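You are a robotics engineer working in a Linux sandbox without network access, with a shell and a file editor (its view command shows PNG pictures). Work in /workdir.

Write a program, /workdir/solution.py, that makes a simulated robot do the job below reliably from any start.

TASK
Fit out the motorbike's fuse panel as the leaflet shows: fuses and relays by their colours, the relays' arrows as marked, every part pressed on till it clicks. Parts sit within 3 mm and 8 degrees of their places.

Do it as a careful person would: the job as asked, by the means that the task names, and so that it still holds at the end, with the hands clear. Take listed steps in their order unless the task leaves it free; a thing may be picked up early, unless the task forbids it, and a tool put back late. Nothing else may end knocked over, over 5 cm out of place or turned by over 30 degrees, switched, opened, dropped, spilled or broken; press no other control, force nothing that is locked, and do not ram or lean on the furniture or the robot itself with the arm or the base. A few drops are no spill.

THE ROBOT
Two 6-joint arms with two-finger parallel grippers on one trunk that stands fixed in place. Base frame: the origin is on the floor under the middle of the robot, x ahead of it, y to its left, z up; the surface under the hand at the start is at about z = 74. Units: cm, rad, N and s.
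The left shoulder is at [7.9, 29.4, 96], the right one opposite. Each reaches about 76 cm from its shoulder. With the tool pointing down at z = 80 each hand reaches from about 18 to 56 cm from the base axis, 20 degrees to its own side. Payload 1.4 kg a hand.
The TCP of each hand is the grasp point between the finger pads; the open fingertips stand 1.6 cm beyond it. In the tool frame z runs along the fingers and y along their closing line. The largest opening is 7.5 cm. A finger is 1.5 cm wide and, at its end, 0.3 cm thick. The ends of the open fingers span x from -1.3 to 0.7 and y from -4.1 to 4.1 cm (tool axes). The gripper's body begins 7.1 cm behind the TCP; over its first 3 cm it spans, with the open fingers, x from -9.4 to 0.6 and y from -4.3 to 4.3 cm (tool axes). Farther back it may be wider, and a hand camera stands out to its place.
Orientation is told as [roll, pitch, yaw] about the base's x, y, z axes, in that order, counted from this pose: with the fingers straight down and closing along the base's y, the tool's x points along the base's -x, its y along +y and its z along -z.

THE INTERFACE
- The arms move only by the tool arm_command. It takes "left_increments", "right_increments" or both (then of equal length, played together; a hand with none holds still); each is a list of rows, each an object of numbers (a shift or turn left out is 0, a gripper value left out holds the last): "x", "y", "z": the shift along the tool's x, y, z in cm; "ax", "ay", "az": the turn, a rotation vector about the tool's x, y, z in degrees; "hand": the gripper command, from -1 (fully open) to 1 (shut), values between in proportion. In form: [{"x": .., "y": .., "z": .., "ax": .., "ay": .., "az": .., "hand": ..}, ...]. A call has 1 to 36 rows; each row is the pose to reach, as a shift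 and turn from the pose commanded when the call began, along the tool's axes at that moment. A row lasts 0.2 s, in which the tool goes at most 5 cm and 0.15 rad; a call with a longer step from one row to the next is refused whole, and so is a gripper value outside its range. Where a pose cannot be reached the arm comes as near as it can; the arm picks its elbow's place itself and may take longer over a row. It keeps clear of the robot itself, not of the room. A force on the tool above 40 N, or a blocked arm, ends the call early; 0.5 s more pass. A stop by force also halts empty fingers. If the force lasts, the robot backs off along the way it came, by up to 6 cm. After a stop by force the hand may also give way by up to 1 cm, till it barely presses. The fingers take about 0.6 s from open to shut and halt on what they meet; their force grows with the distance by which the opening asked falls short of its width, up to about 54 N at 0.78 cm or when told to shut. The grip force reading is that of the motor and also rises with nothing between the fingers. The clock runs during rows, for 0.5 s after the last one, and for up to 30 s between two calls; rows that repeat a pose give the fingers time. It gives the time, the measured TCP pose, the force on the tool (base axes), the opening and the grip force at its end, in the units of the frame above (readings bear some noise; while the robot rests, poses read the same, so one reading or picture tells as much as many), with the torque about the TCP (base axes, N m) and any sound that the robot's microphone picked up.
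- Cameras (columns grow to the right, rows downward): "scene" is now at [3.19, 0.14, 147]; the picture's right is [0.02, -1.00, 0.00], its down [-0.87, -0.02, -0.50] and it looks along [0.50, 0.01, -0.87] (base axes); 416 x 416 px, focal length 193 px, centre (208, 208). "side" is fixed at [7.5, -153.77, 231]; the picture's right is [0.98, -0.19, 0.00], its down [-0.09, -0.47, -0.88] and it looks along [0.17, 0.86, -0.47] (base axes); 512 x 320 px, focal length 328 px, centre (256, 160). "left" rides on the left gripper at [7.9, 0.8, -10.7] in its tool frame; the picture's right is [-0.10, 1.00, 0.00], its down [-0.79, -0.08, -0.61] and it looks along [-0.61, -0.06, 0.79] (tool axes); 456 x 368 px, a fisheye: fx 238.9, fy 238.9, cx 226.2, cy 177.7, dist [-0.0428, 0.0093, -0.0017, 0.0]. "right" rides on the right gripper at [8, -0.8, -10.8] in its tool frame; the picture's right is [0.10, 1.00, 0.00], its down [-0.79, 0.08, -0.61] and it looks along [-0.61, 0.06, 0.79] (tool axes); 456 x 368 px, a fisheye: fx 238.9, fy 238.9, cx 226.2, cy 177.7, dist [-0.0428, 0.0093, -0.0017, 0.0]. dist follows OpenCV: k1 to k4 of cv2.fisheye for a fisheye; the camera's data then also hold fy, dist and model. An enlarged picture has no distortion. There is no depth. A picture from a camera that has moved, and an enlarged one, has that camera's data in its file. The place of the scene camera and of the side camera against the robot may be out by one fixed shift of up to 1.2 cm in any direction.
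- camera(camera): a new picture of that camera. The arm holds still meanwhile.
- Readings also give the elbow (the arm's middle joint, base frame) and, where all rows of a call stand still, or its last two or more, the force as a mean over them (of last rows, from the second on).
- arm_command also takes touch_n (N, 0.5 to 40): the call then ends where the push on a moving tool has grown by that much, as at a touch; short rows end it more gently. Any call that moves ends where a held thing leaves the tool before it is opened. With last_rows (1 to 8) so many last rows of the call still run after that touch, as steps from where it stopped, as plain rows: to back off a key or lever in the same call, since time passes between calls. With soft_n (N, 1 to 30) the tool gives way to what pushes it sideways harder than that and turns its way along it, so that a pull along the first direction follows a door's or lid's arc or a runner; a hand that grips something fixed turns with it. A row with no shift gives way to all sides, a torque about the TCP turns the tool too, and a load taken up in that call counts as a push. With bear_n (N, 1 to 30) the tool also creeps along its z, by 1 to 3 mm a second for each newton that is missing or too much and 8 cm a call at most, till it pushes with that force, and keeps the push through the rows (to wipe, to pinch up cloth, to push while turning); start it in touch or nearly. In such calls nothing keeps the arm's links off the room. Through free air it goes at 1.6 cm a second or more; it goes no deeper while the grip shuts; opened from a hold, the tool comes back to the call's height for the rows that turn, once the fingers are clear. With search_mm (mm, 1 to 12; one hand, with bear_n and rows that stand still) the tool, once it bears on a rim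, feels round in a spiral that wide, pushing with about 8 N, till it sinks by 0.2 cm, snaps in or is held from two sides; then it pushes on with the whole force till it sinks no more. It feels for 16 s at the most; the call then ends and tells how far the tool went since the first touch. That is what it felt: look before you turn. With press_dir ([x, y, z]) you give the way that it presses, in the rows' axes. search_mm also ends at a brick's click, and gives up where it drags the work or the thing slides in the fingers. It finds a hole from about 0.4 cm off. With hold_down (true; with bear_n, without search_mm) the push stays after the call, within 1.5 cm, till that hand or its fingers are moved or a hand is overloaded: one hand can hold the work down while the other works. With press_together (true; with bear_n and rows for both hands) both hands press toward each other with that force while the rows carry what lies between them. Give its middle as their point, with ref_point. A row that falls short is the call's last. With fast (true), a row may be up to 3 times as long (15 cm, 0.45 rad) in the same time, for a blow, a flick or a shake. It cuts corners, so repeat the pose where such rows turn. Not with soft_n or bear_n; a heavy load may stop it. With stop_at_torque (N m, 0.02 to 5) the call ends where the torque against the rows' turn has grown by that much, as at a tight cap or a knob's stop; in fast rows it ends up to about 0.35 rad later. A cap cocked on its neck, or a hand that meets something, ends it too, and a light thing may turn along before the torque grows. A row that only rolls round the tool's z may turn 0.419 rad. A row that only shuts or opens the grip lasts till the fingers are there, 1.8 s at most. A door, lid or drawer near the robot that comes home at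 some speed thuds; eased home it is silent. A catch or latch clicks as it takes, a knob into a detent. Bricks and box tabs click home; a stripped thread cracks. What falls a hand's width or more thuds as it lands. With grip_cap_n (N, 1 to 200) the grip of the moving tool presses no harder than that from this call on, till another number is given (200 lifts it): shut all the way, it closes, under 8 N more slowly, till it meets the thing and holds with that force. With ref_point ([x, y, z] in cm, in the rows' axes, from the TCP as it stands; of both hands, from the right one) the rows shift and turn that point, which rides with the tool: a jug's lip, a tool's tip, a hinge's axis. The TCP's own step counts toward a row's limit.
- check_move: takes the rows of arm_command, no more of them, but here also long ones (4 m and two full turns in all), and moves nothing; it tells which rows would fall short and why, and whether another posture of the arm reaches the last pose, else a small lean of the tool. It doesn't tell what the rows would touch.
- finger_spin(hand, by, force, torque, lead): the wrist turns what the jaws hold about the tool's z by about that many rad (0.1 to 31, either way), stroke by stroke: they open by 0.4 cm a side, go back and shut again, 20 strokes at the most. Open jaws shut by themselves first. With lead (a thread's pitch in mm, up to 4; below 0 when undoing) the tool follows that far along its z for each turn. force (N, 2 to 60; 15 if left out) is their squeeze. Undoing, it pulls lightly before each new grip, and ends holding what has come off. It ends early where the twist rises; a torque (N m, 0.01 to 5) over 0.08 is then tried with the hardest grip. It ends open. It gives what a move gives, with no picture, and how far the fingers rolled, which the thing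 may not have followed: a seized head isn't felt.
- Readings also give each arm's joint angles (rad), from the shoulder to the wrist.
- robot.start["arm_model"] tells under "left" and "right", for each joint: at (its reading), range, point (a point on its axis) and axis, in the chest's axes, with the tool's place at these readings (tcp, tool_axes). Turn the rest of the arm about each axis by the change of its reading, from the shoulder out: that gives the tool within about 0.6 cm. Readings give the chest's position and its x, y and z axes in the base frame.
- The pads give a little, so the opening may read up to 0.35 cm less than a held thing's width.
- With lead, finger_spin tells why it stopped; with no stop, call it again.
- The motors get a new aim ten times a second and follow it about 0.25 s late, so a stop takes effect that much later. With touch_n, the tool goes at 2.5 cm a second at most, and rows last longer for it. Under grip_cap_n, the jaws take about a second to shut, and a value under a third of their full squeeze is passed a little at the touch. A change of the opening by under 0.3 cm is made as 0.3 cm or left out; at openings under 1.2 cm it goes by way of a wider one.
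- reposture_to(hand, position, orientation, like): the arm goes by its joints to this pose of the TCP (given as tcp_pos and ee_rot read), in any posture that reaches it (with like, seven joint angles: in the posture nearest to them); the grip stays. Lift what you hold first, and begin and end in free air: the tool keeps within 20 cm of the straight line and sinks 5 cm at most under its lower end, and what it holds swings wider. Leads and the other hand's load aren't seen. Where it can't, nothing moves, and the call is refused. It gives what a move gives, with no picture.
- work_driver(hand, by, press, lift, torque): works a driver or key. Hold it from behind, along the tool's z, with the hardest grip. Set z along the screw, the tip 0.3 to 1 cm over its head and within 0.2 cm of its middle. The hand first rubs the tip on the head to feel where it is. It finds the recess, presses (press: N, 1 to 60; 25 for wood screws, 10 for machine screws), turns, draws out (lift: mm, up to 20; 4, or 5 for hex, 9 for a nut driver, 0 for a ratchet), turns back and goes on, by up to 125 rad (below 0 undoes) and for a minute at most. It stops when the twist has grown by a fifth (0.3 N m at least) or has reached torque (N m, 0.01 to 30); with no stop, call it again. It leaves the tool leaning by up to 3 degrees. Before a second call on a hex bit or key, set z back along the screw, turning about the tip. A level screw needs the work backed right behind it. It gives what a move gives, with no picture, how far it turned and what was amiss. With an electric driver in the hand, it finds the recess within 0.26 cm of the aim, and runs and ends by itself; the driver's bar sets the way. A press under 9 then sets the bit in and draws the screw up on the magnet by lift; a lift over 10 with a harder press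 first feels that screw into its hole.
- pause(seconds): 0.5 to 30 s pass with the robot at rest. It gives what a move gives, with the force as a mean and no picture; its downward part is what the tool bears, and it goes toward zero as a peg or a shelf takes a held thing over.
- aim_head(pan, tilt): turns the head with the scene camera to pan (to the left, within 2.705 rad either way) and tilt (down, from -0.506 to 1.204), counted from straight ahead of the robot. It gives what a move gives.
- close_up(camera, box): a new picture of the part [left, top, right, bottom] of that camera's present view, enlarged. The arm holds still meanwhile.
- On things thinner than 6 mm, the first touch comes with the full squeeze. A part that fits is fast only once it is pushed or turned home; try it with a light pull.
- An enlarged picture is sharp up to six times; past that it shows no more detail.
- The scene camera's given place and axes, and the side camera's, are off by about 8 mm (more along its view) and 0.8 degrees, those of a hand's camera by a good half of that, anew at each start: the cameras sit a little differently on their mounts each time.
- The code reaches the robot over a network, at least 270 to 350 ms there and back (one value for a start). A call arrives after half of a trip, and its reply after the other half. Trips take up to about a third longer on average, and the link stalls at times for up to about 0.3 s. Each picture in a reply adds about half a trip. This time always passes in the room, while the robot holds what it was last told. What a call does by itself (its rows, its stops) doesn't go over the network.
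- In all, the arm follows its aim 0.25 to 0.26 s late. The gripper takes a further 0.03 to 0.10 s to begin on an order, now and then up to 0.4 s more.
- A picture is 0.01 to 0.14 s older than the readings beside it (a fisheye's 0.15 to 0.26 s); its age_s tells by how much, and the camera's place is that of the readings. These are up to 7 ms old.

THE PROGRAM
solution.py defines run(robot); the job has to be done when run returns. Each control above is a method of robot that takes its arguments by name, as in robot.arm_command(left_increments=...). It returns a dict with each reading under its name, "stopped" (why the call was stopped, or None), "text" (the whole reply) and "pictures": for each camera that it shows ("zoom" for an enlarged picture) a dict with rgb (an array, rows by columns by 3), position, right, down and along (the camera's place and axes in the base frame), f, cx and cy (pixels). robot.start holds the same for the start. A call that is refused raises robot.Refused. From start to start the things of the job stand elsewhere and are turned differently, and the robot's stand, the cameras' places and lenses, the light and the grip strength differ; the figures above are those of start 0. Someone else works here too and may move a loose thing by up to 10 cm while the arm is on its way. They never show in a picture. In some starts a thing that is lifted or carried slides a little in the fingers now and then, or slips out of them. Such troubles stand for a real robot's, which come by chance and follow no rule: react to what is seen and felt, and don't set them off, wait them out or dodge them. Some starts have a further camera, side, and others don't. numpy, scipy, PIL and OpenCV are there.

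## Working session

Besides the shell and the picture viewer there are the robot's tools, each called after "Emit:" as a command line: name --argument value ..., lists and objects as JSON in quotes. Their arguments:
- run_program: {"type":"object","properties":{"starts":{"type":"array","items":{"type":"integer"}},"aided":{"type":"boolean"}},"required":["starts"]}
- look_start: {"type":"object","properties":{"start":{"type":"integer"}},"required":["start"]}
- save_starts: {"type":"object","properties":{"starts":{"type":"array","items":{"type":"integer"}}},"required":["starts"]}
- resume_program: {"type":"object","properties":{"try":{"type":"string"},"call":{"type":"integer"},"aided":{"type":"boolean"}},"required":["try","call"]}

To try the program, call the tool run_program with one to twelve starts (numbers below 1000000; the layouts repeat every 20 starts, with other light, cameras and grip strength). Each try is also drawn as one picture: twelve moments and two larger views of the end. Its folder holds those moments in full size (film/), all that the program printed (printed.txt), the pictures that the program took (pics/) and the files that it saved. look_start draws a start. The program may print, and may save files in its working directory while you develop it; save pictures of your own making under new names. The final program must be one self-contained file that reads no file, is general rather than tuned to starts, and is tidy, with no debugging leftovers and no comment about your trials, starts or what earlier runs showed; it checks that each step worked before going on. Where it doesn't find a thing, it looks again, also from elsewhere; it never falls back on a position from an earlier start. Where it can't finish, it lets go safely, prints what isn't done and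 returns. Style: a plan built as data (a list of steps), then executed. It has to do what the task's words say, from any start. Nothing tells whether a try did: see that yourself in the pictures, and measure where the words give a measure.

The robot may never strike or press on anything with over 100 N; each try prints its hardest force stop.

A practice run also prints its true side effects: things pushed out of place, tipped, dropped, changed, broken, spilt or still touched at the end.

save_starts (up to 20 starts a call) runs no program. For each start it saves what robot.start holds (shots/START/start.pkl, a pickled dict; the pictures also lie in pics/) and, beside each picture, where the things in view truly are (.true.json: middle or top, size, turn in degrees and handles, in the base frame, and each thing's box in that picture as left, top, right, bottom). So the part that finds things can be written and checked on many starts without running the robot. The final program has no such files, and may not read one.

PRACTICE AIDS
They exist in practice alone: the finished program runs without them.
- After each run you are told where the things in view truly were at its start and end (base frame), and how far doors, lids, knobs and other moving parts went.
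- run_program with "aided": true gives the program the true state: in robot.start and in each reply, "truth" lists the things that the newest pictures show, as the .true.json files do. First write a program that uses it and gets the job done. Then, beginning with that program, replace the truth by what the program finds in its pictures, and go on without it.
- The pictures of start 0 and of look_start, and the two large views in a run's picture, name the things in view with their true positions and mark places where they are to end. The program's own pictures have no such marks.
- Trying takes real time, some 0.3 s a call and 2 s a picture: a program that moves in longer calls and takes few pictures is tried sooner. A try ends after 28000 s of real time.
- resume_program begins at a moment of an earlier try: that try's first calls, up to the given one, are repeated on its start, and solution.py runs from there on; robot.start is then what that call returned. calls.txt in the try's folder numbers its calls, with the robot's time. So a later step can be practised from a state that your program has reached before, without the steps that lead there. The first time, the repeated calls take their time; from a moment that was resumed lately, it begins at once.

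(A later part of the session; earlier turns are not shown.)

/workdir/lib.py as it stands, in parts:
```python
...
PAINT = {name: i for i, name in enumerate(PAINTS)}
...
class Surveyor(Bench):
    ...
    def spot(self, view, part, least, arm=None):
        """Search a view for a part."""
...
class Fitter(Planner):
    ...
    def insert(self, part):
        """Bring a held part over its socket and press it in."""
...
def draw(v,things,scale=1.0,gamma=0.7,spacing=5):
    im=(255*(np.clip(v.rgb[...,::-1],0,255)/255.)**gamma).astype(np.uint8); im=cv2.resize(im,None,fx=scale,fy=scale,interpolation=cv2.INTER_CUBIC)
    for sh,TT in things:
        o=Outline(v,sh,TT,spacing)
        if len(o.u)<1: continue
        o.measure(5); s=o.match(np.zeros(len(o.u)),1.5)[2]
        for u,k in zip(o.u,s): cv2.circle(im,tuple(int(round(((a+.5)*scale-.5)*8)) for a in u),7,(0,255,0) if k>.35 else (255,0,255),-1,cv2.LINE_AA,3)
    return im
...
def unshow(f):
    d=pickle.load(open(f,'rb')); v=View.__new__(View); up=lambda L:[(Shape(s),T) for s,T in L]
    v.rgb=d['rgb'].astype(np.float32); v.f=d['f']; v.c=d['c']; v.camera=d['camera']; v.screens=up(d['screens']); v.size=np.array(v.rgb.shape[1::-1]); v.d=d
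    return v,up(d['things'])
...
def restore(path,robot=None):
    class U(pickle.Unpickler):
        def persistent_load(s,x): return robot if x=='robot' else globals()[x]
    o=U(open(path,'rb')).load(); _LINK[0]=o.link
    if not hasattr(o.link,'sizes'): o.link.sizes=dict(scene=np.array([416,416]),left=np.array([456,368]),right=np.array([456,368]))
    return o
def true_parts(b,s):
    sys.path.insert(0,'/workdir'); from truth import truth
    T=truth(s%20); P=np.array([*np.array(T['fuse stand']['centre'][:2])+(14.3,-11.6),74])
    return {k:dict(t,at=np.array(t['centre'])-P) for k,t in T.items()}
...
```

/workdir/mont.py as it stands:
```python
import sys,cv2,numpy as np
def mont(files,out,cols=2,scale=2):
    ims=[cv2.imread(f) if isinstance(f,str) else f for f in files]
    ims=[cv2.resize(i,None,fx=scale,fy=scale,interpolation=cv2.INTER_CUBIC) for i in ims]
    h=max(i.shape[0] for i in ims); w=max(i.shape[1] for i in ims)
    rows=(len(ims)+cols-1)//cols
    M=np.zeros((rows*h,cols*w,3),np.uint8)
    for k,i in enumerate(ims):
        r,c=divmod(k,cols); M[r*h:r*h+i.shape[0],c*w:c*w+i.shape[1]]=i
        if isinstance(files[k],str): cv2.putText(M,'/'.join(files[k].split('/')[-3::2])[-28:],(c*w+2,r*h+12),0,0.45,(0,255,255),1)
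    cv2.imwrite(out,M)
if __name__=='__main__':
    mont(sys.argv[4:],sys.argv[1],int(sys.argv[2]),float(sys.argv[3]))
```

```bash
cd /workdir; cat src/e_arm.py src/g_bench.py
```

```text
# ---------------------------------------------------------------- the arms

AXES = np.array([EZ, EY, EY, EY, -EX, EZ])
LINKS = np.array([(2, 0, 0), (0, 0, 26.4), (0, 0, 25.2243), (0, 0, 7.4), (0, 0, 0), (4.4, 0, 16.63)])
LIMITS = np.array([(-2, 2), (-1.54, 2.06), (0.15, 2.8), (-1.296, 1.776), (-1.536, 1.536), (-2.06, 2.06)])
MASSES = ((1, 1.2, (0, 0, 13)), (2, 1.0, (0, 0, 12.6)), (3, 0.45, (0, 0, 3.7)), (4, 0.4, (0, 0, 0)), (6, 0.6, (-4, 0, -9)))
LIMBS = [(1, Shape([box((0, 0, 13), (10, 10, 36), 'hidden')])), (2, Shape([box((-2, 0, 12), (12, 9, 32), 'hidden')])),
         (3, Shape([box((0, 0, 4), (8, 8, 14), 'hidden')]))]
LIMB_BALLS = [(2, (-2, 0, z), 5.5) for z in (0, 6, 12, 18, 24)] + [(3, (0, 0, z), 4.2) for z in (1, 6)]
OPENING = 7.5
PLAY = 0.4  # cm by which each finger opens to let a part go or to pass over it
DOWN = pose(np.diag([-1, 1, -1]))


def frames(q):
    """The frames of the six joints and of the tool, in the shoulder's frame."""
    T, out = np.eye(4), []
    for i in range(6):
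        out.append(T @ pose(rot(q[..., i, None] * AXES[i])))
        T = out[-1] @ shift(LINKS[i])
    return np.stack(out + [T], -3)


def joints(T):
    """The joint angles for a pose of the tool in the shoulder's frame. The elbow's is 0 beyond reach."""
    wrist = apply(T, -LINKS[5])
    swing = np.arctan2(wrist[..., 1], wrist[..., 0])
    R = rot(-swing[..., None] * EZ) @ T[..., :3, :3]
    pitch = np.arctan2(R[..., 0, 2], R[..., 2, 2]) % (2 * np.pi)
    x, y = (np.cos(pitch) * R[..., 0, k] - np.sin(pitch) * R[..., 2, k] for k in (0, 1))
    upper, lower, short = LINKS[1:4, 2]
    out, up = norm(wrist[..., :2], axis=-1) - LINKS[0, 0] - short * np.sin(pitch), wrist[..., 2] - short * np.cos(pitch)
    elbow = np.arccos(np.clip((out ** 2 + up ** 2 - upper ** 2 - lower ** 2) / (2 * upper * lower), -1, 1))
    lift = np.arctan2(out, up) - np.arctan2(lower * np.sin(elbow), upper + lower * np.cos(elbow))
    return np.stack([swing, lift, elbow, pitch - lift - elbow, np.arcsin(np.clip(R[..., 1, 2], -1, 1)),
                     np.arctan2(-y, x)], -1)


def leeway(q):
    return np.minimum(q - LIMITS[:, 0], LIMITS[:, 1] - q).min(-1)


def torques(F, link, point, force):
    """What a force (N) at a point on one of the frames does to each joint (N m)."""
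    axes = (F[..., :6, :3, :3] @ AXES[..., None])[..., 0]
    lever = apply(F[..., link, :, :], point)[..., None, :] - F[..., :6, :3, 3]
    return (np.cross(lever, force) * axes).sum(-1) * (np.arange(6) <= link) / 100


def loads(q):
    F = frames(q)
    return sum(torques(F, link, point, -9.8 * mass * EZ) for link, mass, point in MASSES)


def aimed(yaw=0, lean=0, toward=0):
    """Fingers down and turned by yaw, then leaning so that they point toward a compass direction (degrees)."""
    yaw, lean, toward = np.broadcast_arrays(yaw, lean, toward)
    return turn(EZ, toward) @ turn(-EY, lean) @ turn(EZ, yaw - toward) @ DOWN


def camera_pose(picture):
    axes = np.array([picture[k] for k in ('right', 'down', 'along')]).T
    return pose(Rotation.from_matrix(axes).as_matrix(), picture['position'])


class Link:
    """The robot's controls, its newest readings and the sounds that it has heard."""

    def __init__(self, robot):
        self.robot, self.readings, self.heard = robot, robot.start, ''
        self.sizes = {name: np.array(p['rgb'].shape[1::-1]) for name, p in robot.start['pictures'].items()}

    def call(self, control, **arguments):
        try:
            reply = getattr(self.robot, control)(**arguments)
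        except self.robot.Refused as refusal:
            raise Trouble(f'{control} was refused: {refusal}') from None
        if 'left_tcp_pos' in reply:
            self.readings = reply
        self.heard += ''.join(line for line in reply['text'].splitlines() if line.startswith('heard'))
        return reply

    @property
    def clicks(self):
        return self.heard.count('snap') + self.heard.count('click')

    def close_up(self, camera, centre, half):
        size = self.sizes[camera]
        half = min(half, size.min() / 2)
        centre = np.clip(centre, half, size - half)
        corners = [int(round(v)) for v in (*(centre - half), *(centre + half))]
        return self.call('close_up', camera=camera, box=corners)['pictures']['zoom']


class Arm:
    """An arm whose readings are turned into true poses by errors that it learns from its sightings of the panel.

    The errors are a shift and turn of the shoulder, an offset and a sag for each joint, and a shift and turn of
    the tool. The tool's frame is that of the fingers as its camera sees them.
    """

    DOUBT = np.r_[[2.0] * 3, [0.06] * 3, [0.025] * 6, [0.008] * 6, [0.6] * 3, [0.02] * 3]

    def __init__(self, link, name):
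        self.link, self.name, self.side = link, name, 1 if name == 'left' else -1
        self.shoulder = shift(np.add(link.readings['chest position'], (6, 30 * self.side, 0)))
        self.lens = link.readings['pictures'][name]
        self.mount = self.eye = inv(self.shoulder @ self.read) @ camera_pose(self.lens)
        self.base, self.errors, self.sightings = self.shoulder, np.zeros(24), []
        self.gains, self.held, self.command = 1.0, None, self.read

    def reading(self, what):
        return self.link.readings[f'{self.name}_{what}']

    @property
    def read(self):
        R = Rotation.from_euler('xyz', self.reading('ee_rot')).as_matrix()
        return inv(self.shoulder) @ pose(R, self.reading('tcp_pos')) @ DOWN

    @property
    def q(self):
        return joints(self.read)

    @property
    def width(self):
        return self.reading('gripper_width')

    @property
    def force(self):
        return self.base[:3, :3] @ self.reading('contact_force')

    @property
    def pose(self):
        return self.frames(self.q)[6]

    def frames(self, q, errors=None):
        e = self.errors if errors is None else errors
        F = self.base @ twist(e[:6]) @ frames(q + e[6:12] + e[12:18] * loads(q))
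        F[..., 6, :, :] = F[..., 6, :, :] @ twist(e[18:])
        return F

    def reach(self, T):
        """The readings of the joints at true poses of the tool, and how far they keep from their limits."""
        e = self.errors
        true = joints(inv(self.base @ twist(e[:6])) @ T @ inv(twist(e[18:])))
        q = true - e[6:12] - e[12:18] * loads(true)
        return q, np.minimum(leeway(q), true[..., 2] - LIMITS[2, 0])

    def learn(self, view, fit):
        """Take in a fit of the panel and work out the errors anew."""
        seen = inv(view.camera) @ fit.T
        cov = inv(fit.info) + spread(0.05, 0.15, inv(seen) @ inv(self.eye))
        self.sightings.append((self.q, self.eye @ seen, np.linalg.cholesky(inv(cov)).T))
        q, seen, weight = (np.array(column) for column in zip(*self.sightings))

        def misfit(e):
            off = untwist(self.frames(q, e)[:, 6] @ seen)
            return np.r_[(weight @ off[..., None]).ravel(), e / self.DOUBT]

        self.errors = least_squares(misfit, self.errors, x_scale=self.DOUBT, loss='soft_l1', f_scale=3, max_nfev=12).x

    def things(self, q=None):
        """The arm's solids, as they may hide other things or stand in their way."""
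        F = self.frames(self.q if q is None else q)
        return [(fingers_shape(self.width), F[6]), (WRIST, F[6])] + [(shape, F[k]) for k, shape in LIMBS]

    def room(self, q, things, balls=None):
        """The gap between the arm and the things; the gripper counts as it is now unless its balls are given."""
        if balls is None:
            load = apply(self.held.belief.T, self.held.corners) if self.held else np.zeros((0, 3))
            balls = np.vstack([hand_balls(self.width), level(load, 0)])
        F = self.frames(q)
        limbs = np.stack([apply(F[..., k, :, :], point) for k, point, _ in LIMB_BALLS], -2)
        points = np.concatenate([apply(F[..., 6, :, :], balls[:, :3]), limbs], -2)
        return clearance(points, np.r_[balls[:, 3], [r for *_, r in LIMB_BALLS]], things)

    def play(self, steps):
        """Send steps, each a pose in the frame of the tool as commanded."""
        values = untwist(np.array(steps)) * np.repeat([1, 180 / np.pi], 3)
        rows = [dict(zip(('x', 'y', 'z', 'ax', 'ay', 'az'), row)) for row in values.tolist()]
        self.command = self.command @ steps[-1]
        stopped = self.link.call('arm_command', **{self.name + '_increments': rows})['stopped']
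        if stopped:
            self.command = self.read
            raise Trouble(f'the {self.name} arm was stopped: {stopped}')

    def follow(self, path, pace=3.5):
        """Go through a list of joint angles, starting and ending gently."""
        fine = np.vstack([np.linspace(a, b, 30) for a, b in zip(path, path[1:])])
        T = frames(fine)[:, 6]
        d = untwist(inv(T[:-1]) @ T[1:])
        rows = np.r_[0, np.cumsum(np.maximum(norm(d[:, :3], axis=1) / pace, norm(d[:, 3:], axis=1) / 0.125) + 1e-9)]
        speed = np.minimum(np.minimum(np.arange(1, int(rows[-1]) + 5), np.arange(int(rows[-1]) + 4, 0, -1)) / 3, 1)
        at = np.r_[0, np.cumsum(speed)] / speed.sum() * rows[-1]
        T = frames(np.array([np.interp(at, rows, column) for column in fine.T]).T)[:, 6]
        for i in range(0, len(T) - 1, 36):
            self.play(inv(T[i]) @ T[i + 1:i + 37])

    def route(self, q, things):
        """A list of joint angles that leads to q clear of the things."""
        ends = np.array([self.q, q])
        need = min(2.0, *(self.room(ends, things) - 0.15)) - 0.05
        lifted, margin = self.reach(shift(7 * EZ) @ self.frames(ends)[:, 6])
        a, b = np.where(margin[:, None] > 0, lifted, ends - (0, 0.15, 0, 0, 0, 0))
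        noise = np.random.default_rng(0).normal(size=(80, 6)) * np.linspace(0.1, 0.7, 80)[:, None]
        middles = [m for m in (a + b) / 2 + noise - (0, 0.15, 0, 0, 0, 0) if leeway(m) > 0.05]
        tried = []
        for via in [[], [a], [b], [a, b]] + [way for m in middles for way in ([m], [a, m, b])]:
            path = [ends[0], *via, q]
            fine = np.vstack([np.linspace(s, t, 3 + int(np.abs(s - t).max() / 0.04)) for s, t in zip(path, path[1:])])
            tried.append((self.room(fine, things).min(), path))
            if tried[-1][0] > need:
                break
        room, path = max(tried, key=lambda trial: trial[0])
        if room < min(need, 0.7):
            raise Trouble(f'the {self.name} arm finds no clear way')
        return path

    def step(self, T, pace=1.5):
        """Move the command straight by a step in the tool's frame."""
        x = untwist(T)
        n = min(int(max(norm(x[:3]) / pace, norm(x[3:]) / 0.08)) + 1, 35)
        self.play(twist(x * np.minimum(np.arange(1, n + 2) / n, 1)[:, None]))

    def slide(self, T, pace=1.5):
        """Move the tool straight to a true pose."""
        self.step(inv(frames(self.reach(self.pose)[0])[6]) @ frames(self.reach(T)[0])[6], pace)

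    def withdraw(self, T):
        """Move the tool straight away to a true pose and check that it has come most of the way."""
        way = norm((T - self.pose)[:3, 3])
        self.slide(T, 0.8)
        if norm((T - self.pose)[:3, 3]) > 0.5 * way:
            raise Trouble(f'the {self.name} hand does not get away')

    def settle(self, T, within=0.08, about=(0, 0, 0), tries=5):
        """Correct the tool's pose until a point of the tool is where it should be."""
        for _ in range(tries):
            off = norm(apply(self.pose, about) - apply(T, about))
            if off < within and degrees_between(self.pose, T) < 0.5 + 4 * within:
                break
            self.slide(self.pose @ twist((1 if off > 0.3 else 0.7) * untwist(inv(self.pose) @ T)))

    def grip(self, width, **options):
        row = {'hand': float(np.clip(1 - 2 * width / OPENING, -1, 1))}
        return self.link.call('arm_command', **{self.name + '_increments': [row]}, **options)

    def ease(self):
        self.grip(max(self.width + 2 * PLAY, 1.3))

    def view(self, X, half, things=()):
        """A close-up of what lies within half (cm) of a point."""
        x = apply(inv(self.pose @ self.eye), X)
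        angle = np.arctan2(norm(x[:2]), x[2])
        radius = self.lens['f'] * angle * np.polyval([*self.lens['dist'][::-1], 1], angle ** 2)
        centre = np.array([self.lens['cx'], self.lens['cy']]) + radius * unit(x[:2])
        picture = self.link.close_up(self.name, centre, max(self.lens['f'] * np.arctan(half / norm(x)), 30))
        view = View(picture, self.pose @ self.eye, self.gains)
        view.screens = self.things()[:2] + list(things)
        return view

    def standpoints(self, X, distance, turns, above=0.3):
        """Poses of the tool, turned as given, from which its camera sees a point above the fingers."""
        sight = apply(self.eye, distance * unit((0, -above, 1)))
        return shift(X) @ turns @ shift(-sight)


# ---------------------------------------------------------------- the bench as the cameras find it

TABLE_HEIGHT = 74
TABLE = Shape([box((0, 0, -10), (300, 300, 20), 'hidden')])
SHELF = Shape([box((4.5, 0, 84.5), (25, 88, 5), 'hidden'), box((-2, 0, 120), (14, 14, 66), 'hidden')])


def balance(view, T):
    """The gains that make the panel's white and grey fittings neutral."""
    rgb, solid, _ = view.patches(PANEL, T, 120)
    grey = np.median(rgb[np.isin(PANEL.paint[solid], (PAINT['grey'], PAINT['white']))], 0)
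    return grey.mean() / grey


class Bench:
    """Knows where the robot, the panel and the loose things are."""

    def __init__(self, robot):
        self.link = Link(robot)
        self.arms = [Arm(self.link, 'left'), Arm(self.link, 'right')]
        self.parts = make_parts()
        self.ground = [(TABLE, shift((TABLE_HEIGHT + 10) * EZ)), (SHELF, np.eye(4))]
        self.fixtures, self.head, self.lens, self.gains = {}, None, None, 1.0
        self.rng = np.random.default_rng(0)

    def other(self, arm):
        return self.arms[arm is self.arms[0]]

    def things(self, arm=None, but=None, nor=None):
        """What an arm has to keep clear of, or with no arm named all that is on the table, but for up to two parts."""
        parts = [p for p in self.parts.values() if p.belief and p not in (but, nor) and (not p.hand or arm and p.hand is not arm)]
        return (self.ground + list(self.fixtures.values())
                + [(p.shape, p.pose) for p in parts] + (self.other(arm).things() if arm else []))

    def go(self, arm, T):
        """Take a hand to a pose by a clear way."""
        q, margin = arm.reach(T)
        if margin < 0:
            raise Trouble(f'the {arm.name} arm cannot reach its aim')
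        arm.follow(arm.route(q, self.things(arm)), 2.5 if arm.held else 4.0)

    def park(self, *arms):
        for arm in arms:
            q = joints(shift((20, 26 * arm.side, 5)) @ aimed(50 * arm.side))
            if np.abs(arm.q - q).max() > 0.15:
                arm.follow(arm.route(q, self.things(arm)), 2.5 if arm.held else 4.0)

    def overview(self, points):
        """The head camera's view of some points, put together from close-ups."""
        X = apply(inv(self.head), points)
        u = np.clip(X[:, :2] / X[:, 2:] * self.lens['f'] + (self.lens['cx'], self.lens['cy']), 0, len(self.lens['rgb']))
        lo, hi = u.min(0), u.max(0)
        width, height = hi - lo
        count = int(np.ceil(width / height - 0.3))
        half = max(height / 2, width / count / 2) + 1
        centres = np.linspace(lo[0] + half, hi[0] - half, count) if count > 1 else [lo[0] + width / 2]
        views = [View(self.link.close_up('scene', (x, lo[1] + height / 2), half), self.head, self.gains) for x in centres]
        whole = views[0]
        for view in views[1:]:
            scale = whole.f / view.f
            place = np.c_[np.eye(2) * scale, whole.c - view.c * scale]
            size = np.array([int(place[0, 2] + view.size[0] * scale), whole.size[1]])
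            rgb = cv2.warpAffine(view.rgb, place, size.tolist(), borderMode=cv2.BORDER_REPLICATE)
            rgb[:, :whole.size[0] - 2] = whole.rgb[:, :-2]
            whole = whole.but(rgb=rgb, size=size)
        return whole

    def find_panel(self):
        """Find the panel with the head camera and make its frame the world's."""
        self.park(*self.arms)
        for pan, tilt, centre in ((0.08, 1.0, (50, 7)), (0.4, 1.0, (45, 30)), (-0.3, 1.0, (45, -18))):
            self.link.call('aim_head', pan=pan, tilt=tilt)
            self.lens = self.link.call('camera', camera='scene')['pictures']['scene']
            self.head, around = camera_pose(self.lens), shift((*centre, TABLE_HEIGHT))
            view = self.overview(apply(around, level(SQUARE * 28, 0)))
            doubt = spread((5, 5, 1.2), (1, 1, 6))
            guesses = candidates(view, PANEL, around @ turn(EZ, np.arange(-24, 25, 6)), 20, 3, 80)
            T = max((Fit(view, PANEL, T, doubt, 8) for _, T in guesses), key=lambda fit: fit.score).T
            view = self.overview(apply(T, PANEL.points))
            fit = best_fit(view, PANEL, T, doubt, 1.0)
            log('panel', fit.score, deg(fit.T)); show('panel', view, (PANEL, fit.T))  # dbg
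            if fit.score > 0.4:
                self.gains, world = balance(view, fit.T), inv(fit.T)
                self.head = world @ self.head
                self.ground = [(TABLE, np.eye(4)), (SHELF, world), (PANEL, np.eye(4))]
                for arm in self.arms:
                    arm.base = world @ arm.shoulder
                return
        raise Trouble('the fuse panel is not in view')

    def sight_panel(self, arm, radius):
        """Fit the panel in a picture of a hand's camera and let the arm learn from it."""
        view = arm.view(PANEL.middle, 12 + radius / 2, self.things(arm)[3:])
        doubt = spread(radius, 1.5 * radius)
        guesses = candidates(view, PANEL, turn(EZ, radius * np.array([-1.2, 0, 1.2])), radius, 2, 90) if radius > 1 else []
        fits = [Fit(view, PANEL, T, doubt, 26, spacing=9) for _, T in [*guesses, (0, np.eye(4))]]
        fit = max(fits, key=lambda fit: fit.score)
        log('sight', arm.name, np.array([f.score for f in fits]), deg(fit.T)); show('sight', view, (PANEL, fit.T))  # dbg
        if fit.score > 0.45:
            if not arm.sightings:
                arm.gains = balance(view, fit.T)
            arm.learn(view, fit)

    def sight_fingers(self, arm):
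        """Find where the hand's camera sits against its fingers."""
        belief = Belief(np.eye(4), spread(0.5, 0.6, arm.mount))
        for width, radius in ((5.0, 1.2), (1.5, 0.5)):
            arm.grip(width)
            view = arm.view(apply(arm.pose, (-1.5, 0, -1)), 5).but(camera=arm.eye, screens=[])
            belief, fit = belief.after(view, fingers_shape(arm.width), radius, 0.01, 0.1)
            log('fingers', arm.name, fit.score, deg(belief.T)); show('fingers', view, (fingers_shape(arm.width), fit.T))  # dbg
            if fit.score < 0.3:
                return False
        arm.eye = inv(belief.T) @ arm.eye
        arm.errors[18:] = untwist(belief.T)
        return True

    def calibrate(self, arm):
        """Learn an arm's errors from pictures of its fingers and of the panel."""
        self.park(self.other(arm))
        rng = np.random.default_rng(1)
        turns = aimed(rng.uniform(-130, 130, 1500), rng.uniform(0, 75, 1500), rng.uniform(-180, 180, 1500))
        poses = arm.standpoints(PANEL.middle, 27, turns, 0.35)
        q, margin = arm.reach(poses)
        q = q[(margin > 0.15) & (poses[:, 2, 3] > 13) & ((poses @ arm.eye)[:, 2, 2] < -0.55)]
        q = q[arm.room(q, [(shape, shift(4 * EZ - 3 * EX) @ T) for shape, T in self.things(arm)]) > 2.5]
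        chosen = [q[np.argmax((arm.frames(q)[:, 6] @ arm.eye)[:, 2, 3])]]
        while len(chosen) < 8:
            chosen.append(q[np.argmax(norm((q[:, None] - chosen) * (2, 2, 1.5, 1, 1, 0.6), axis=2).min(1))])
        for spot in ((-12, 8 * arm.side, 16), (-16, 20, 16), (-10, -14, 18), (-16, 0, 22)):
            self.go(arm, shift(spot) @ aimed(-20 * arm.side, 15, -25 * arm.side))
            if self.sight_fingers(arm):
                break
        else:
            raise Trouble(f'the {arm.name} camera does not make out its fingers')
        while chosen:
            q = chosen.pop(np.argmin(np.abs(arm.q - chosen).max(1)) if arm.sightings else 0)
            arm.follow(arm.route(q, self.things(arm)))
            self.link.call('pause', seconds=0.5)
            self.sight_panel(arm, (5.0, 3.0, 2.0)[min(len(arm.sightings), 2)])
        if len(arm.sightings) < 5:
            raise Trouble(f'the {arm.name} camera does not make out the panel')
```

```bash
cd /workdir; ls -d runs/031*; cat hooks.py | head -80; cat lg.sh picsat.py; W=200 ./lg.sh 031 30 | awk '$1>=395 && $1<=480' | head -80
```

```text
runs/031_start28
runs/031_start29
runs/031_start30
runs/031_start31
runs/031_start32
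runs/031_start33
runs/031_start34
runs/031_start35
runs/031_start36
runs/031_start37
runs/031_start38
runs/031_start39
# ======== dev hooks
import pickle, time, os, sys
np.set_printoptions(precision=2, suppress=True, linewidth=170)
VERBOSE=False; _T0=time.time(); _N=[0]; _LINK=[None]
def deg(T): return untwist(T)*[1,1,1,57.3,57.3,57.3]
def log(*a):
    L=_LINK[0]
    a=[round(float(x),2) if isinstance(x,(float,np.floating)) else x for x in a]
    print('[%4.0f %3d t%4.0f]'%(time.time()-_T0,getattr(L,'n',0),L.readings.get('t',0) if L else 0),*a,flush=True,file=sys.stdout if os.getcwd()=='/workdir' else open('log.txt','a'))
def draw(v,things,scale=1.0,gamma=0.7,spacing=5):
    im=(255*(np.clip(v.rgb[...,::-1],0,255)/255.)**gamma).astype(np.uint8); im=cv2.resize(im,None,fx=scale,fy=scale,interpolation=cv2.INTER_CUBIC)
    for sh,TT in things:
        o=Outline(v,sh,TT,spacing)
        if len(o.u)<1: continue
        o.measure(5); s=o.match(np.zeros(len(o.u)),1.5)[2]
        for u,k in zip(o.u,s): cv2.circle(im,tuple(int(round(((a+.5)*scale-.5)*8)) for a in u),7,(0,255,0) if k>.35 else (255,0,255),-1,cv2.LINE_AA,3)
    return im
def show(tag,v,*things,**more):
    _N[0]+=1; name='d%03d_%s'%(_N[0],tag.replace(' ','_'))
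    if _LINK[0] is None or os.getcwd()=='/workdir': return
    im=draw(v,things); cv2.putText(im,name,(2,12),0,0.45,(0,255,255),1); cv2.imwrite(name+'.jpg',im)
    pk=lambda L:[(s.solids,T) for s,T in L]
    pickle.dump(dict(rgb=np.clip(v.rgb+.5,0,255).astype(np.uint8),f=v.f,c=v.c,camera=v.camera,screens=pk(v.screens),things=pk(things),**more),open(name+'.pkl','wb'))
def unshow(f):
    d=pickle.load(open(f,'rb')); v=View.__new__(View); up=lambda L:[(Shape(s),T) for s,T in L]
    v.rgb=d['rgb'].astype(np.float32); v.f=d['f']; v.c=d['c']; v.camera=d['camera']; v.screens=up(d['screens']); v.size=np.array(v.rgb.shape[1::-1]); v.d=d
    return v,up(d['things'])
_init,_call=Link.__init__,Link.call
def _i(self,robot): _init(self,robot); _LINK[0]=self; self.n=0
def _c(self,control,**k):
    self.n+=1; r=_call(self,control,**k)
    if r.get('stopped'): log('STOPPED',r['stopped'])
    extra=[l for l in r['text'].split('\n') if not re.match(r'(t:|left_|right_|chest|head pan|stops so far|stopped in|(left|right) joints allow|$)',l)]
    if extra and control!='close_up': log('TEXT',control,' | '.join(extra)[:400])
    return r
import re
Link.__init__,Link.call=_i,_c

def _pack(o):
    import io
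    class P(pickle.Pickler):
        def persistent_id(s,x):
            if _LINK[0] is not None and x is _LINK[0].robot: return 'robot'
            if x is PANEL: return 'PANEL'
            if isinstance(x,type) and x.__name__ in('Shape','Arm','Link','Bench','Part','Belief','View','Planner','Surveyor','Grasps','Fitter') : return x.__name__
    f=io.BytesIO(); P(f).dump(o); return f.getvalue()
def checkpoint(o,tag):
    if os.getcwd()=='/workdir': return
    open('ck_%03d_%s.pkl'%(_LINK[0].n,tag.replace(' ','_')),'wb').write(_pack(o)); log('checkpoint',tag)
def restore(path,robot=None):
    class U(pickle.Unpickler):
        def persistent_load(s,x): return robot if x=='robot' else globals()[x]
    o=U(open(path,'rb')).load(); _LINK[0]=o.link
    if not hasattr(o.link,'sizes'): o.link.sizes=dict(scene=np.array([416,416]),left=np.array([456,368]),right=np.array([456,368]))
    return o
def true_parts(b,s):
    sys.path.insert(0,'/workdir'); from truth import truth
    T=truth(s%20); P=np.array([*np.array(T['fuse stand']['centre'][:2])+(14.3,-11.6),74])
    return {k:dict(t,at=np.array(t['centre'])-P) for k,t in T.items()}
def start_number(): return int(re.search(r'start(\d+)',os.getcwd()).group(1))

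def dev_run(b,steps):
    import traceback
    if 'STEPS' in globals(): b,steps=STEPS(b,steps)
    for what,skill,args in steps:
        log('=====',what)
        try: skill(b,*args)
        except Trouble as t:
            log('FAILED',what,t); print('FAILED',what,t)
            if skill is not Fitter.fit: return
            try: b.let_go()
            except Trouble as t: log('FAILED let go',t); return
        except Exception: log('CRASH',traceback.format_exc()); print('CRASH',what); return
        if what=='calibrate the right arm': checkpoint(b,'cal')
    b.let_go(); log('END')
#!/bin/bash
# lg.sh run start [pattern]
f=$(ls -d /workdir/runs/$1_start$2)/log.txt
grep -E "${3:-.}" $f | sed -E 's/^\[ *[0-9]+ +([0-9]+) t *[0-9]+\]/\1/; s/  +/ /g; s/\[ /[/g; s/ \]/]/g; s/([ [-])0\./\1./g' | cut -c1-${W:-190}
"""picsat.py RUN START call tagregex n : names of the last n pictures logged up to that call (pictures and log lines pair up by order)"""
import sys,re,glob
def pics(run,s,call,tag,n):
    d='/workdir/runs/%s_start%s'%(run,s); out=[]
    for t in tag.split('|'):
        fs=sorted(glob.glob(d+'/d*_%s.jpg'%t)); k=sum(1 for l in open(d+'/log.txt') if (m:=re.match(r'\[ *\d+ +(\d+) t *\d+\] %s '%t,l)) and int(m[1])<=int(call))
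        out+=fs[:k]
    return sorted(out)[-int(n):]
if __name__=='__main__': print(' '.join(pics(*sys.argv[1:])))
395 press [-.37 .28 -.04] [-.03 -.07 .62] .73 [-2.36 1.07 5.65] 2.71
396 press [-.61 -.05 .03] [-.1 -.13 .46] .63 [4. .78 8.3] 2.71
397 press [-.83 .12 .04] [-.09 -.08 .34] .56 [-4.22 4.24 11.06] 2.71
398 press [-.83 -.04 .08] [-.13 -.07 .19] .48 [3.26 2.95 14.69] 2.71
399 press [-.77 .22 -.26] [-.09 -.03 .08] .42 [-4.49 4.41 16.66] 2.71
400 press [-1.23 -.16 -.18] [-.15 -.05 -.02] .39 [1.2 4.73 20.43] 2.71
401 TEXT arm_command heard: snap
401 press [-1.28 .23 -.16] [-.16 -.03 -.35] .04 [-3.02 4.63 19.53] 2.71
403 eased [.06 . -.14 .11 1. .23] [3.39 -.32 -.48] snap
407 socket left .85 3307 [-.03 .08 .06] [-.02 -.47 .13]
407 check white relay .73 535 [.02 .02 -.04 -.76 .58 -.2] True
407 SEATED white relay
407 checkpoint white relay
407 ===== fit the flasher can
410 leaflet 84.37 [18.3 . . . . -4.1] 2.5
410 spot flasher can .12 None
410 spot flasher can .12 None
413 spot flasher can .45 [19.25 11.31 4.36]
416 identify flasher can .42 [.07 -. 1.]
416 leaning .49 [-.96 .07 -.27]
419 identify flasher can .41 [.11 .14 .98]
419 leaning .52 [-.97 .07 -.22]
419 confirm flasher can [.46 .5] [20.77 11.28 3.52] [-.97 .08 -.22]
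422 identify flasher can .71 [-.98 .08 -.17]
422 confirm flasher can [.44 .42 .46] [20.74 11.36 3.98] [-.98 .07 -.18]
422 chain flasher can 10.55 [('left', [-.7, .4, -.5], [.5, .9, .0], [-.4, .2, 2.8]), ('right', [-.3, .2, 1.0], [-.5, -.9, .0], [-.6, .4, 1.2]), ('left', [-.6, .0, -.8], [.0, -1.0, .0], [-.2, .0, 2.3])
422 chain flasher can 10.04 [('left', [-.7, .4, -.6], [.5, .9, .0], [-.4, .2, 2.8]), ('right', [.3, .6, .7], [.9, -.5, .0], [.1, .2, 2.3]), ('left', [.6, .0, -.8], [.0, 1.0, .0], [.2, .0, 2.2])] [1.2,
425 look flasher can .18 2093 .83 [20.7 11.33 3.53] [-.32 .28 .12 -.49 .13 1.07]
425 TROUBLE the flasher can is not where it was seen
428 leaflet 84.4 [18.3 . . . . -4.1] 2.5
428 spot flasher can .12 None
428 spot flasher can .12 None
431 spot flasher can .43 [19.31 11.34 4.39]
434 identify flasher can .39 [.05 -.08 .99]
434 leaning .36 [.09 -.25 .97]
437 identify flasher can .4 [.08 -.02 1.]
437 leaning .47 [-.98 .09 -.18]
437 confirm flasher can [.39 .58] [20.82 11.02 3.46] [-.97 .08 -.21]
437 chain flasher can inf [] []
437 chain flasher can inf [] []
437 awkward left 2.22 .4 [. -61.53 .48 .37 -3.4 .79] 43.76
437 awkward right 24.54 -.9 [11. -76.24 1.04 .3 -.09 .07] 27.8
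440 look flasher can .19 1947 .83 [20.89 11.21 3.32] [-.08 .21 -.03 -1.3 .55 -1.34]
440 TROUBLE the flasher can is not where it was seen
443 leaflet 84.4 [18.3 . . . . -4.1] 2.5
443 spot flasher can .12 None
443 spot flasher can .12 None
446 spot flasher can .48 [18.97 10.78 4.59]
449 identify flasher can .42 [.06 .03 1.]
449 leaning .46 [-.95 .08 -.29]
452 identify flasher can .45 [.24 -. .97]
452 leaning .45 [-.97 .06 -.25]
452 confirm flasher can [.51 .45] [20.59 10.93 3.54] [-.95 .07 -.3]
455 identify flasher can .57 [-.98 .08 -.16]
455 leaning .4 [.07 1. .04]
455 confirm flasher can [.43 .44 .53] [21. 11.11 3.18] [-.98 .07 -.17]
455 chain flasher can inf [] []
455 chain flasher can inf [] []
455 awkward left 2.81 .28 [1. -56.42 .49 .38 4.7 -2.59] 43.37
455 awkward right 24.52 -.9 [1. -120.75 .64 .03 -.57 .35] 21.15
459 look flasher can .19 2068 .83 [20.9 11. 3.25] [-.1 .12 .08 .07 .57 .59]
459 TROUBLE the flasher can is not where it was seen
462 leaflet 84.42 [18.3 . . . . -4.1] 2.5
462 spot flasher can .12 None
462 spot flasher can .12 None
465 spot flasher can .44 [19.05 11.24 4.66]
468 identify flasher can .4 [.09 .06 .99]
468 leaning .33 [.07 -.26 .96]
471 identify flasher can .4 [.08 .01 1.]
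471 leaning .55 [-.97 .07 -.23]
471 confirm flasher can [.39 .52] [20.79 11.06 3.52] [-.97 .07 -.22]
474 identify flasher can .4 [-.87 -.26 -.42]
474 leaning .28 [.4 -.04 .92]
474 confirm flasher can [.31 .48 .31] [20.76 11.08 3.61] [-.97 .07 -.22]
474 chain flasher can inf [] []
474 chain flasher can inf [] []
474 awkward left 2.11 .41 [. -58.25 .53 .25 3.04 .87] 44.62
474 awkward right 24.21 -.9 [. -120.6 .75 .29 -.64 -.05] 17.83
478 look flasher can .2 2325 .83 [20.55 11.22 3.73] [.18 .1 .19 -.67 -.6 .16]
478 TROUBLE the flasher can is not where it was seen
```

```bash
cd /workdir; F=$(python3 picsat.py 031 30 440 "examine|confirm|look" 8); echo $F; python3 mont.py /tmp/m.png 4 0.8 $F; ls runs/031_start30 | grep -v '^d[0-9]' ; cat runs/031_start30/printed.txt | tail -20
```

```text
/workdir/runs/031_start30/d084_confirm.jpg /workdir/runs/031_start30/d085_look.jpg /workdir/runs/031_start30/d086_look.jpg /workdir/runs/031_start30/d134_confirm.jpg /workdir/runs/031_start30/d135_confirm.jpg /workdir/runs/031_start30/d136_look.jpg /workdir/runs/031_start30/d140_confirm.jpg /workdir/runs/031_start30/d141_look.jpg
calls.txt
ck_068_cal.pkl
ck_231_hover_blue_relay.pkl
ck_252_blue_relay.pkl
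ck_389_hover_white_relay.pkl
ck_407_white_relay.pkl
ck_591_hover_ignition_unit.pkl
ck_608_ignition_unit.pkl
ck_674_hover_yellow_fuse.pkl
ck_687_yellow_fuse.pkl
ck_754_hover_green_fuse.pkl
ck_769_green_fuse.pkl
ck_839_hover_red_fuse.pkl
ck_856_red_fuse.pkl
ck_924_hover_blue_fuse.pkl
ck_939_blue_fuse.pkl
ck_982_hover_lid.pkl
ck_995_lid.pkl
film
film.png
log.txt
pics
printed.txt
solution.py
FAILED fit the flasher can the flasher can is not where it was seen
```

View /tmp/m.png

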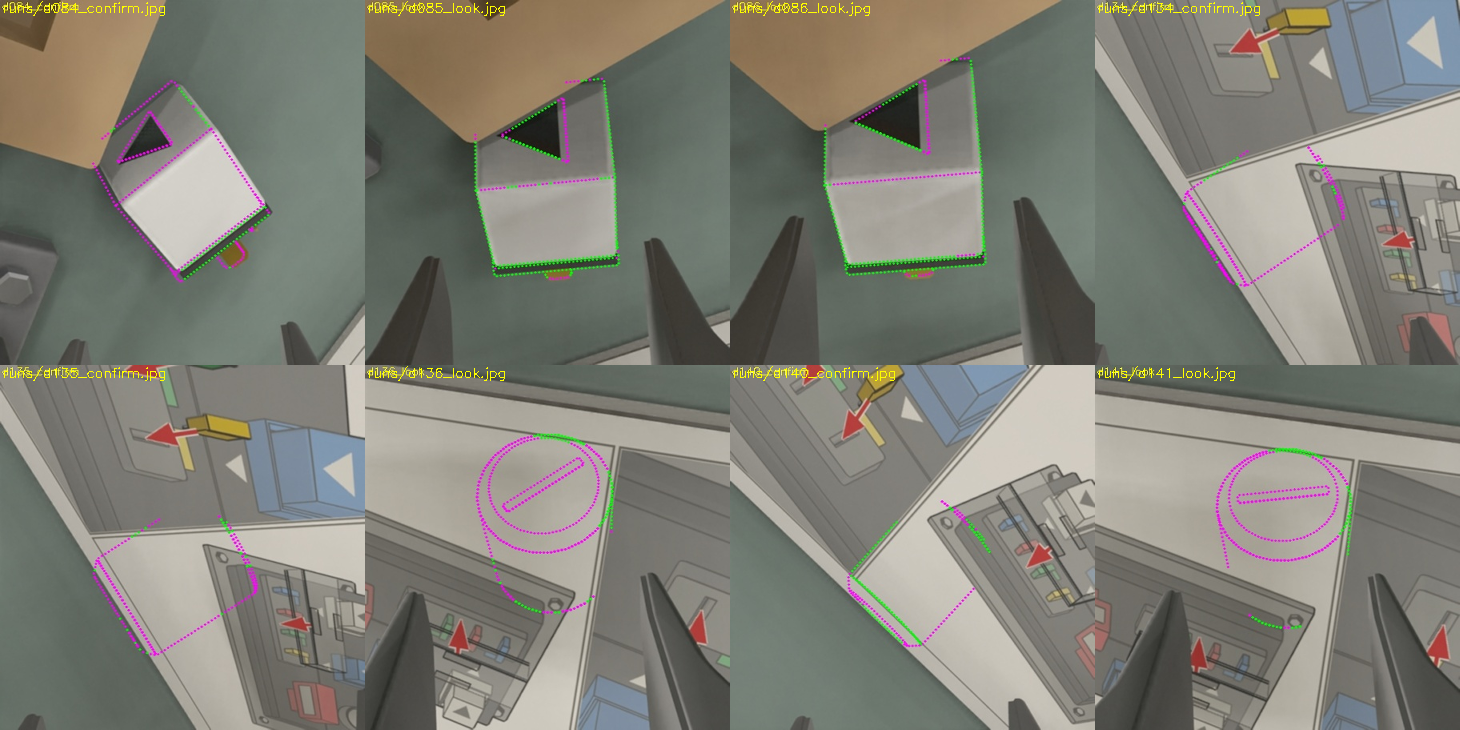

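```bash
cd /workdir; ls runs/031_start30/d13[0-3]*jpg runs/031_start30/d129*jpg; python3 mont.py /tmp/m.png 2 1.0 runs/031_start30/d13[0-3]*jpg
```

```text
runs/031_start30/d129_socket.jpg
runs/031_start30/d130_check.jpg
runs/031_start30/d131_survey.jpg
runs/031_start30/d132_search.jpg
runs/031_start30/d133_examine.jpg
```

View /tmp/m.png

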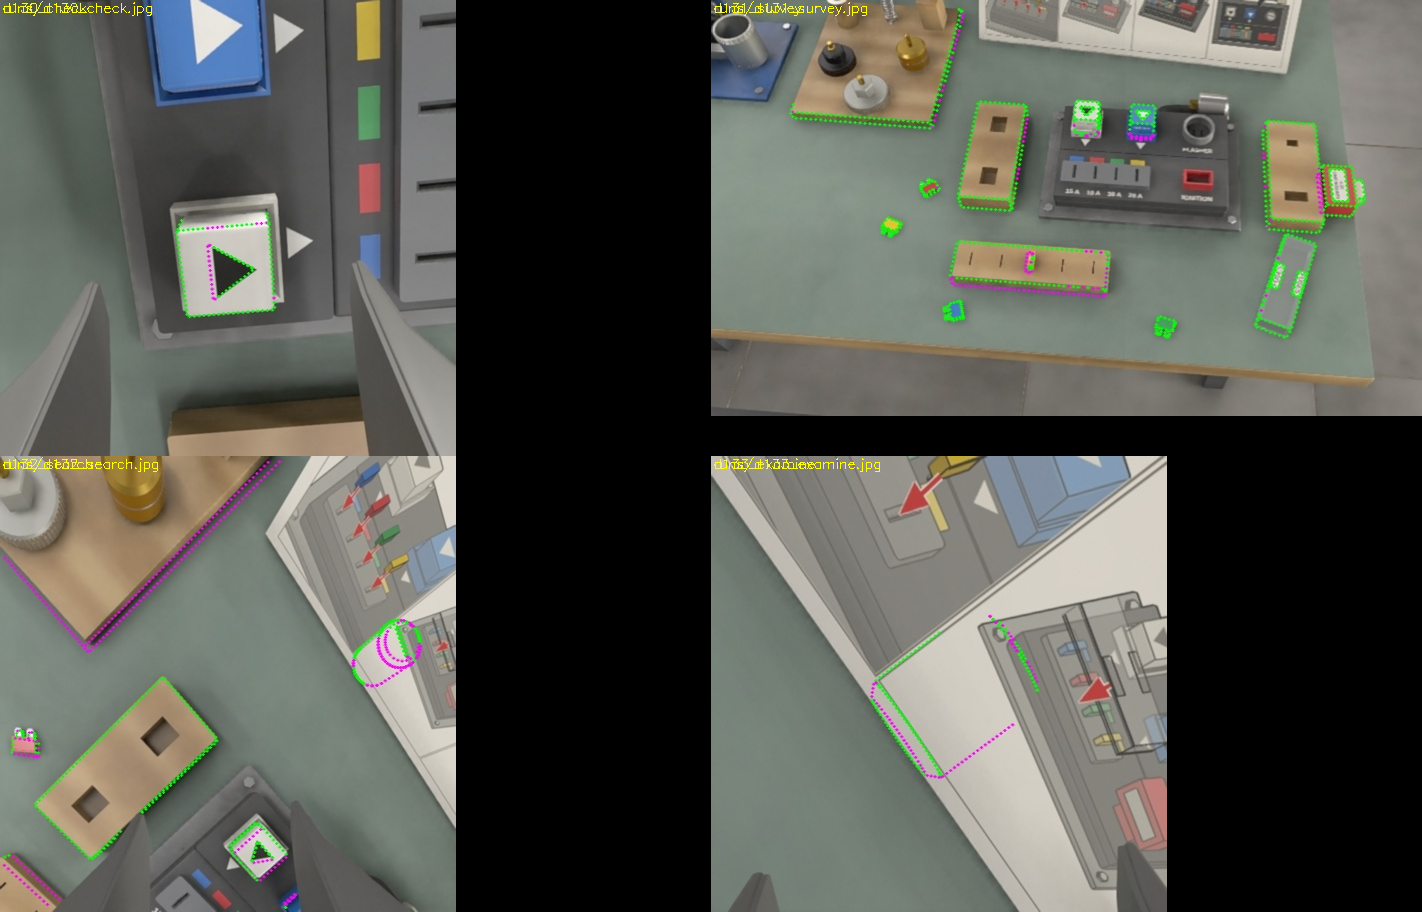

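```bash
cd /workdir; cat > /tmp/t1.py <<'E'
import sys; sys.path.insert(0,'/workdir')
import lib; from lib import *
lib.VERBOSE=True
b=restore('runs/031_start30/ck_407_white_relay.pkl')
v,th=unshow('runs/031_start30/d131_survey.pkl')
p=b.parts['flasher can']; p.belief=None
b.spot(v,p,0.12)
print(true_parts(b,30)['flasher can'])
im=draw(v,[]); c=cv2.imread('/tmp/cue%d.png'%PAINT['metal']); cv2.imwrite('/tmp/m.png',cv2.resize(np.hstack([im,c]),None,fx=1.1,fy=1.1))
E
python3 /tmp/t1.py; W=220 ./lg.sh 031 32 | awk '$1>=915' | grep -v "press" | head -70
```

```text
[   1 407 t 769]   place flasher can [11.21 -8.18  1.5 ] 0.14 0.12 [-0.09 -1.    0.02]
[   2 407 t 769]   place flasher can [-6.58 -6.18  5.14] 0.08 0.11 [0.09 0.01 1.  ]
[   3 407 t 769] spot flasher can 0.14 [ 9.51 -7.81  1.36]
{'name': 'flasher can', 'centre': [59.3, -7.2, 77.1], 'size': [3.0, 3.0, 4.7], 'yaw': -92.0, 'tilt': 90, 'foot_top_z': [75.6, 78.6], 'at': array([ 8.5, -7.6,  3.1])}
915 identify lid .71 [.01 . 1.]
915 confirm lid [.63 .67] [-17.02 -19.38 1.54] [.02 -. 1.]
915 chain lid 2.01 [('left', [.0, -.2, -1.0], [1.0, .0, .0], [.0, .3, .5])] []
919 look lid .67 1568 1.0 [-16.98 -19.36 1.58] [.02 -.04 .04 .09 .21 .17]
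922 look lid .66 1633 1.0 [-16.94 -19.34 1.59] [.01 -.04 .01 .06 .12 -.01]
927 settled [-.06 -.01 .03 -.15 .09 -.05] [-2.9 4.1 .8]
928 shut left 3.42 3.45 [-1. -.2 .8]
930 track lid .51 1237 [-.02 -.09 .17 -.61 .58 -.03]
933 track lid .57 1258 [.01 .16 -.11 .76 -.32 -.21]
936 socket left .81 1336 [.02 -.06 .] [-.79 .34 .12]
936 track lid .67 730 [.01 -.02 -.03 -.09 -.02 .04]
937 socket right .36 1139 [.18 .05 -.01] [-.01 -1.29 -.27]
937 track lid .52 267 [.01 -.09 .11 -.72 -.29 .14]
937 gauge [-.06 .12 2.19] True
939 socket left .82 1291 [.1 -.05 .06] [-.92 .17 .25]
939 track lid .65 685 [. .06 -.07 .67 .06 -.12]
940 socket right .44 854 [.24 .02 -.05] [.22 -1.07 -.02]
940 track lid .63 268 [-.05 -.11 .19 -.67 1.68 -.21]
940 gauge [-.14 -.1 1.22] True
945 checkpoint hover lid
952 eased [-.29 .07 -1.04 -.81 .3 -.36] [.49 -.61 -.3] 
953 TROUBLE the lid did not find its socket
955 track lid .62 1212 [.01 .12 -.07 1. -.73 -.03]
958 track lid .58 1234 [.01 . -. -.05 -.27 .16]
961 socket left .82 1339 [.01 -.13 -.01] [-.85 .4 .05]
961 track lid .64 717 [.01 -.03 -.03 -.06 .05 .13]
962 socket right .36 1098 [.4 .4 -.33] [.96 .69 .19]
962 slid? .29 .74 270 249
962 track lid .74 249 [-.01 -.53 .82 -1.18 -.25 -.04]
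962 gauge [-.04 -.6 3.27] True
962 TROUBLE the lid has slid in the left hand
964 slid? .41 .62 1198 1219
964 track lid .62 1219 [. .56 -.75 1.26 -.08 -.11]
968 track lid .58 1246 [.01 .01 .01 .02 -.07 .12]
971 socket left .83 1396 [.02 -.08 -.01] [-.88 .41 .14]
971 track lid .64 713 [. -.02 -.02 -.01 .02 -.06]
972 socket right .38 1117 [.47 .52 -.43] [.6 -.53 .41]
972 slid? .45 .74 309 257
972 track lid .74 257 [-.01 -.52 .88 -1.23 .15 -.13]
972 gauge [-.11 -.53 3.17] True
972 TROUBLE the lid has slid in the left hand
974 slid? .43 .66 1207 1238
974 track lid .66 1238 [.03 .52 -.83 1.04 .01 .25]
978 track lid .6 1229 [-. . . . -.04 -.]
981 socket left .82 1366 [. -.08 -.01] [-.82 .4 .16]
981 track lid .65 722 [. . -.01 .11 -.02 .02]
982 socket right .34 1177 [.24 .34 -.16] [.77 .46 -.1]
982 gauge [.03 .01 2.52] False
987 socket left .8 1355 [.06 -.02 .03] [-.96 .4 .19]
987 track lid .65 675 [. .02 .01 .29 -.16 .02]
988 socket right .63 1019 [.04 -.06 .45] [.61 .09 -.58]
988 track lid .72 478 [-. -.21 -.14 -1.5 -.12 -.03]
988 gauge [.01 -.27 .98] True
992 socket left .82 1253 [.03 -.03 .] [-.82 .38 .17]
992 track lid .64 679 [.01 .06 .01 .84 .08 .16]
993 socket right .62 1048 [.05 -.05 .45] [.64 .18 -.52]
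993 track lid .73 451 [-.01 -.09 -.05 -.87 -.11 -.03]
993 gauge [.01 .08 1.26] True
995 TROUBLE the right arm finds no clear way
997 track lid .62 1255 [-. .09 .05 .99 .18 -.01]
1001 track lid .59 1239 [-.01 .05 .04 .06 -.06 -.13]
1004 socket left .83 1256 [-.02 -.16 .] [-.91 .38 -.12]
1004 track lid .65 740 [. . . -.11 . .03]
1005 socket right .3 1301 [-.68 -.08 .36] [-.72 -2.98 .56]
1005 gauge [-.02 .16 2.75] False
1013 socket left .8 1294 [.02 -.05 .03] [-.93 .44 .13]
1013 track lid .65 662 [-. .04 .02 .65 -.06 .07]
1014 socket right .6 999 [-.09 .11 .31] [.15 .02 -.14]
1014 track lid .67 513 [-.01 -.17 -.07 -1.24 .01 .08]
1014 gauge [.11 -.23 1.23] True[ WARN:0@0.350] global loadsave.cpp:1063 imwrite_ Unsupported depth image for selected encoder is fallbacked to CV_8U.
```

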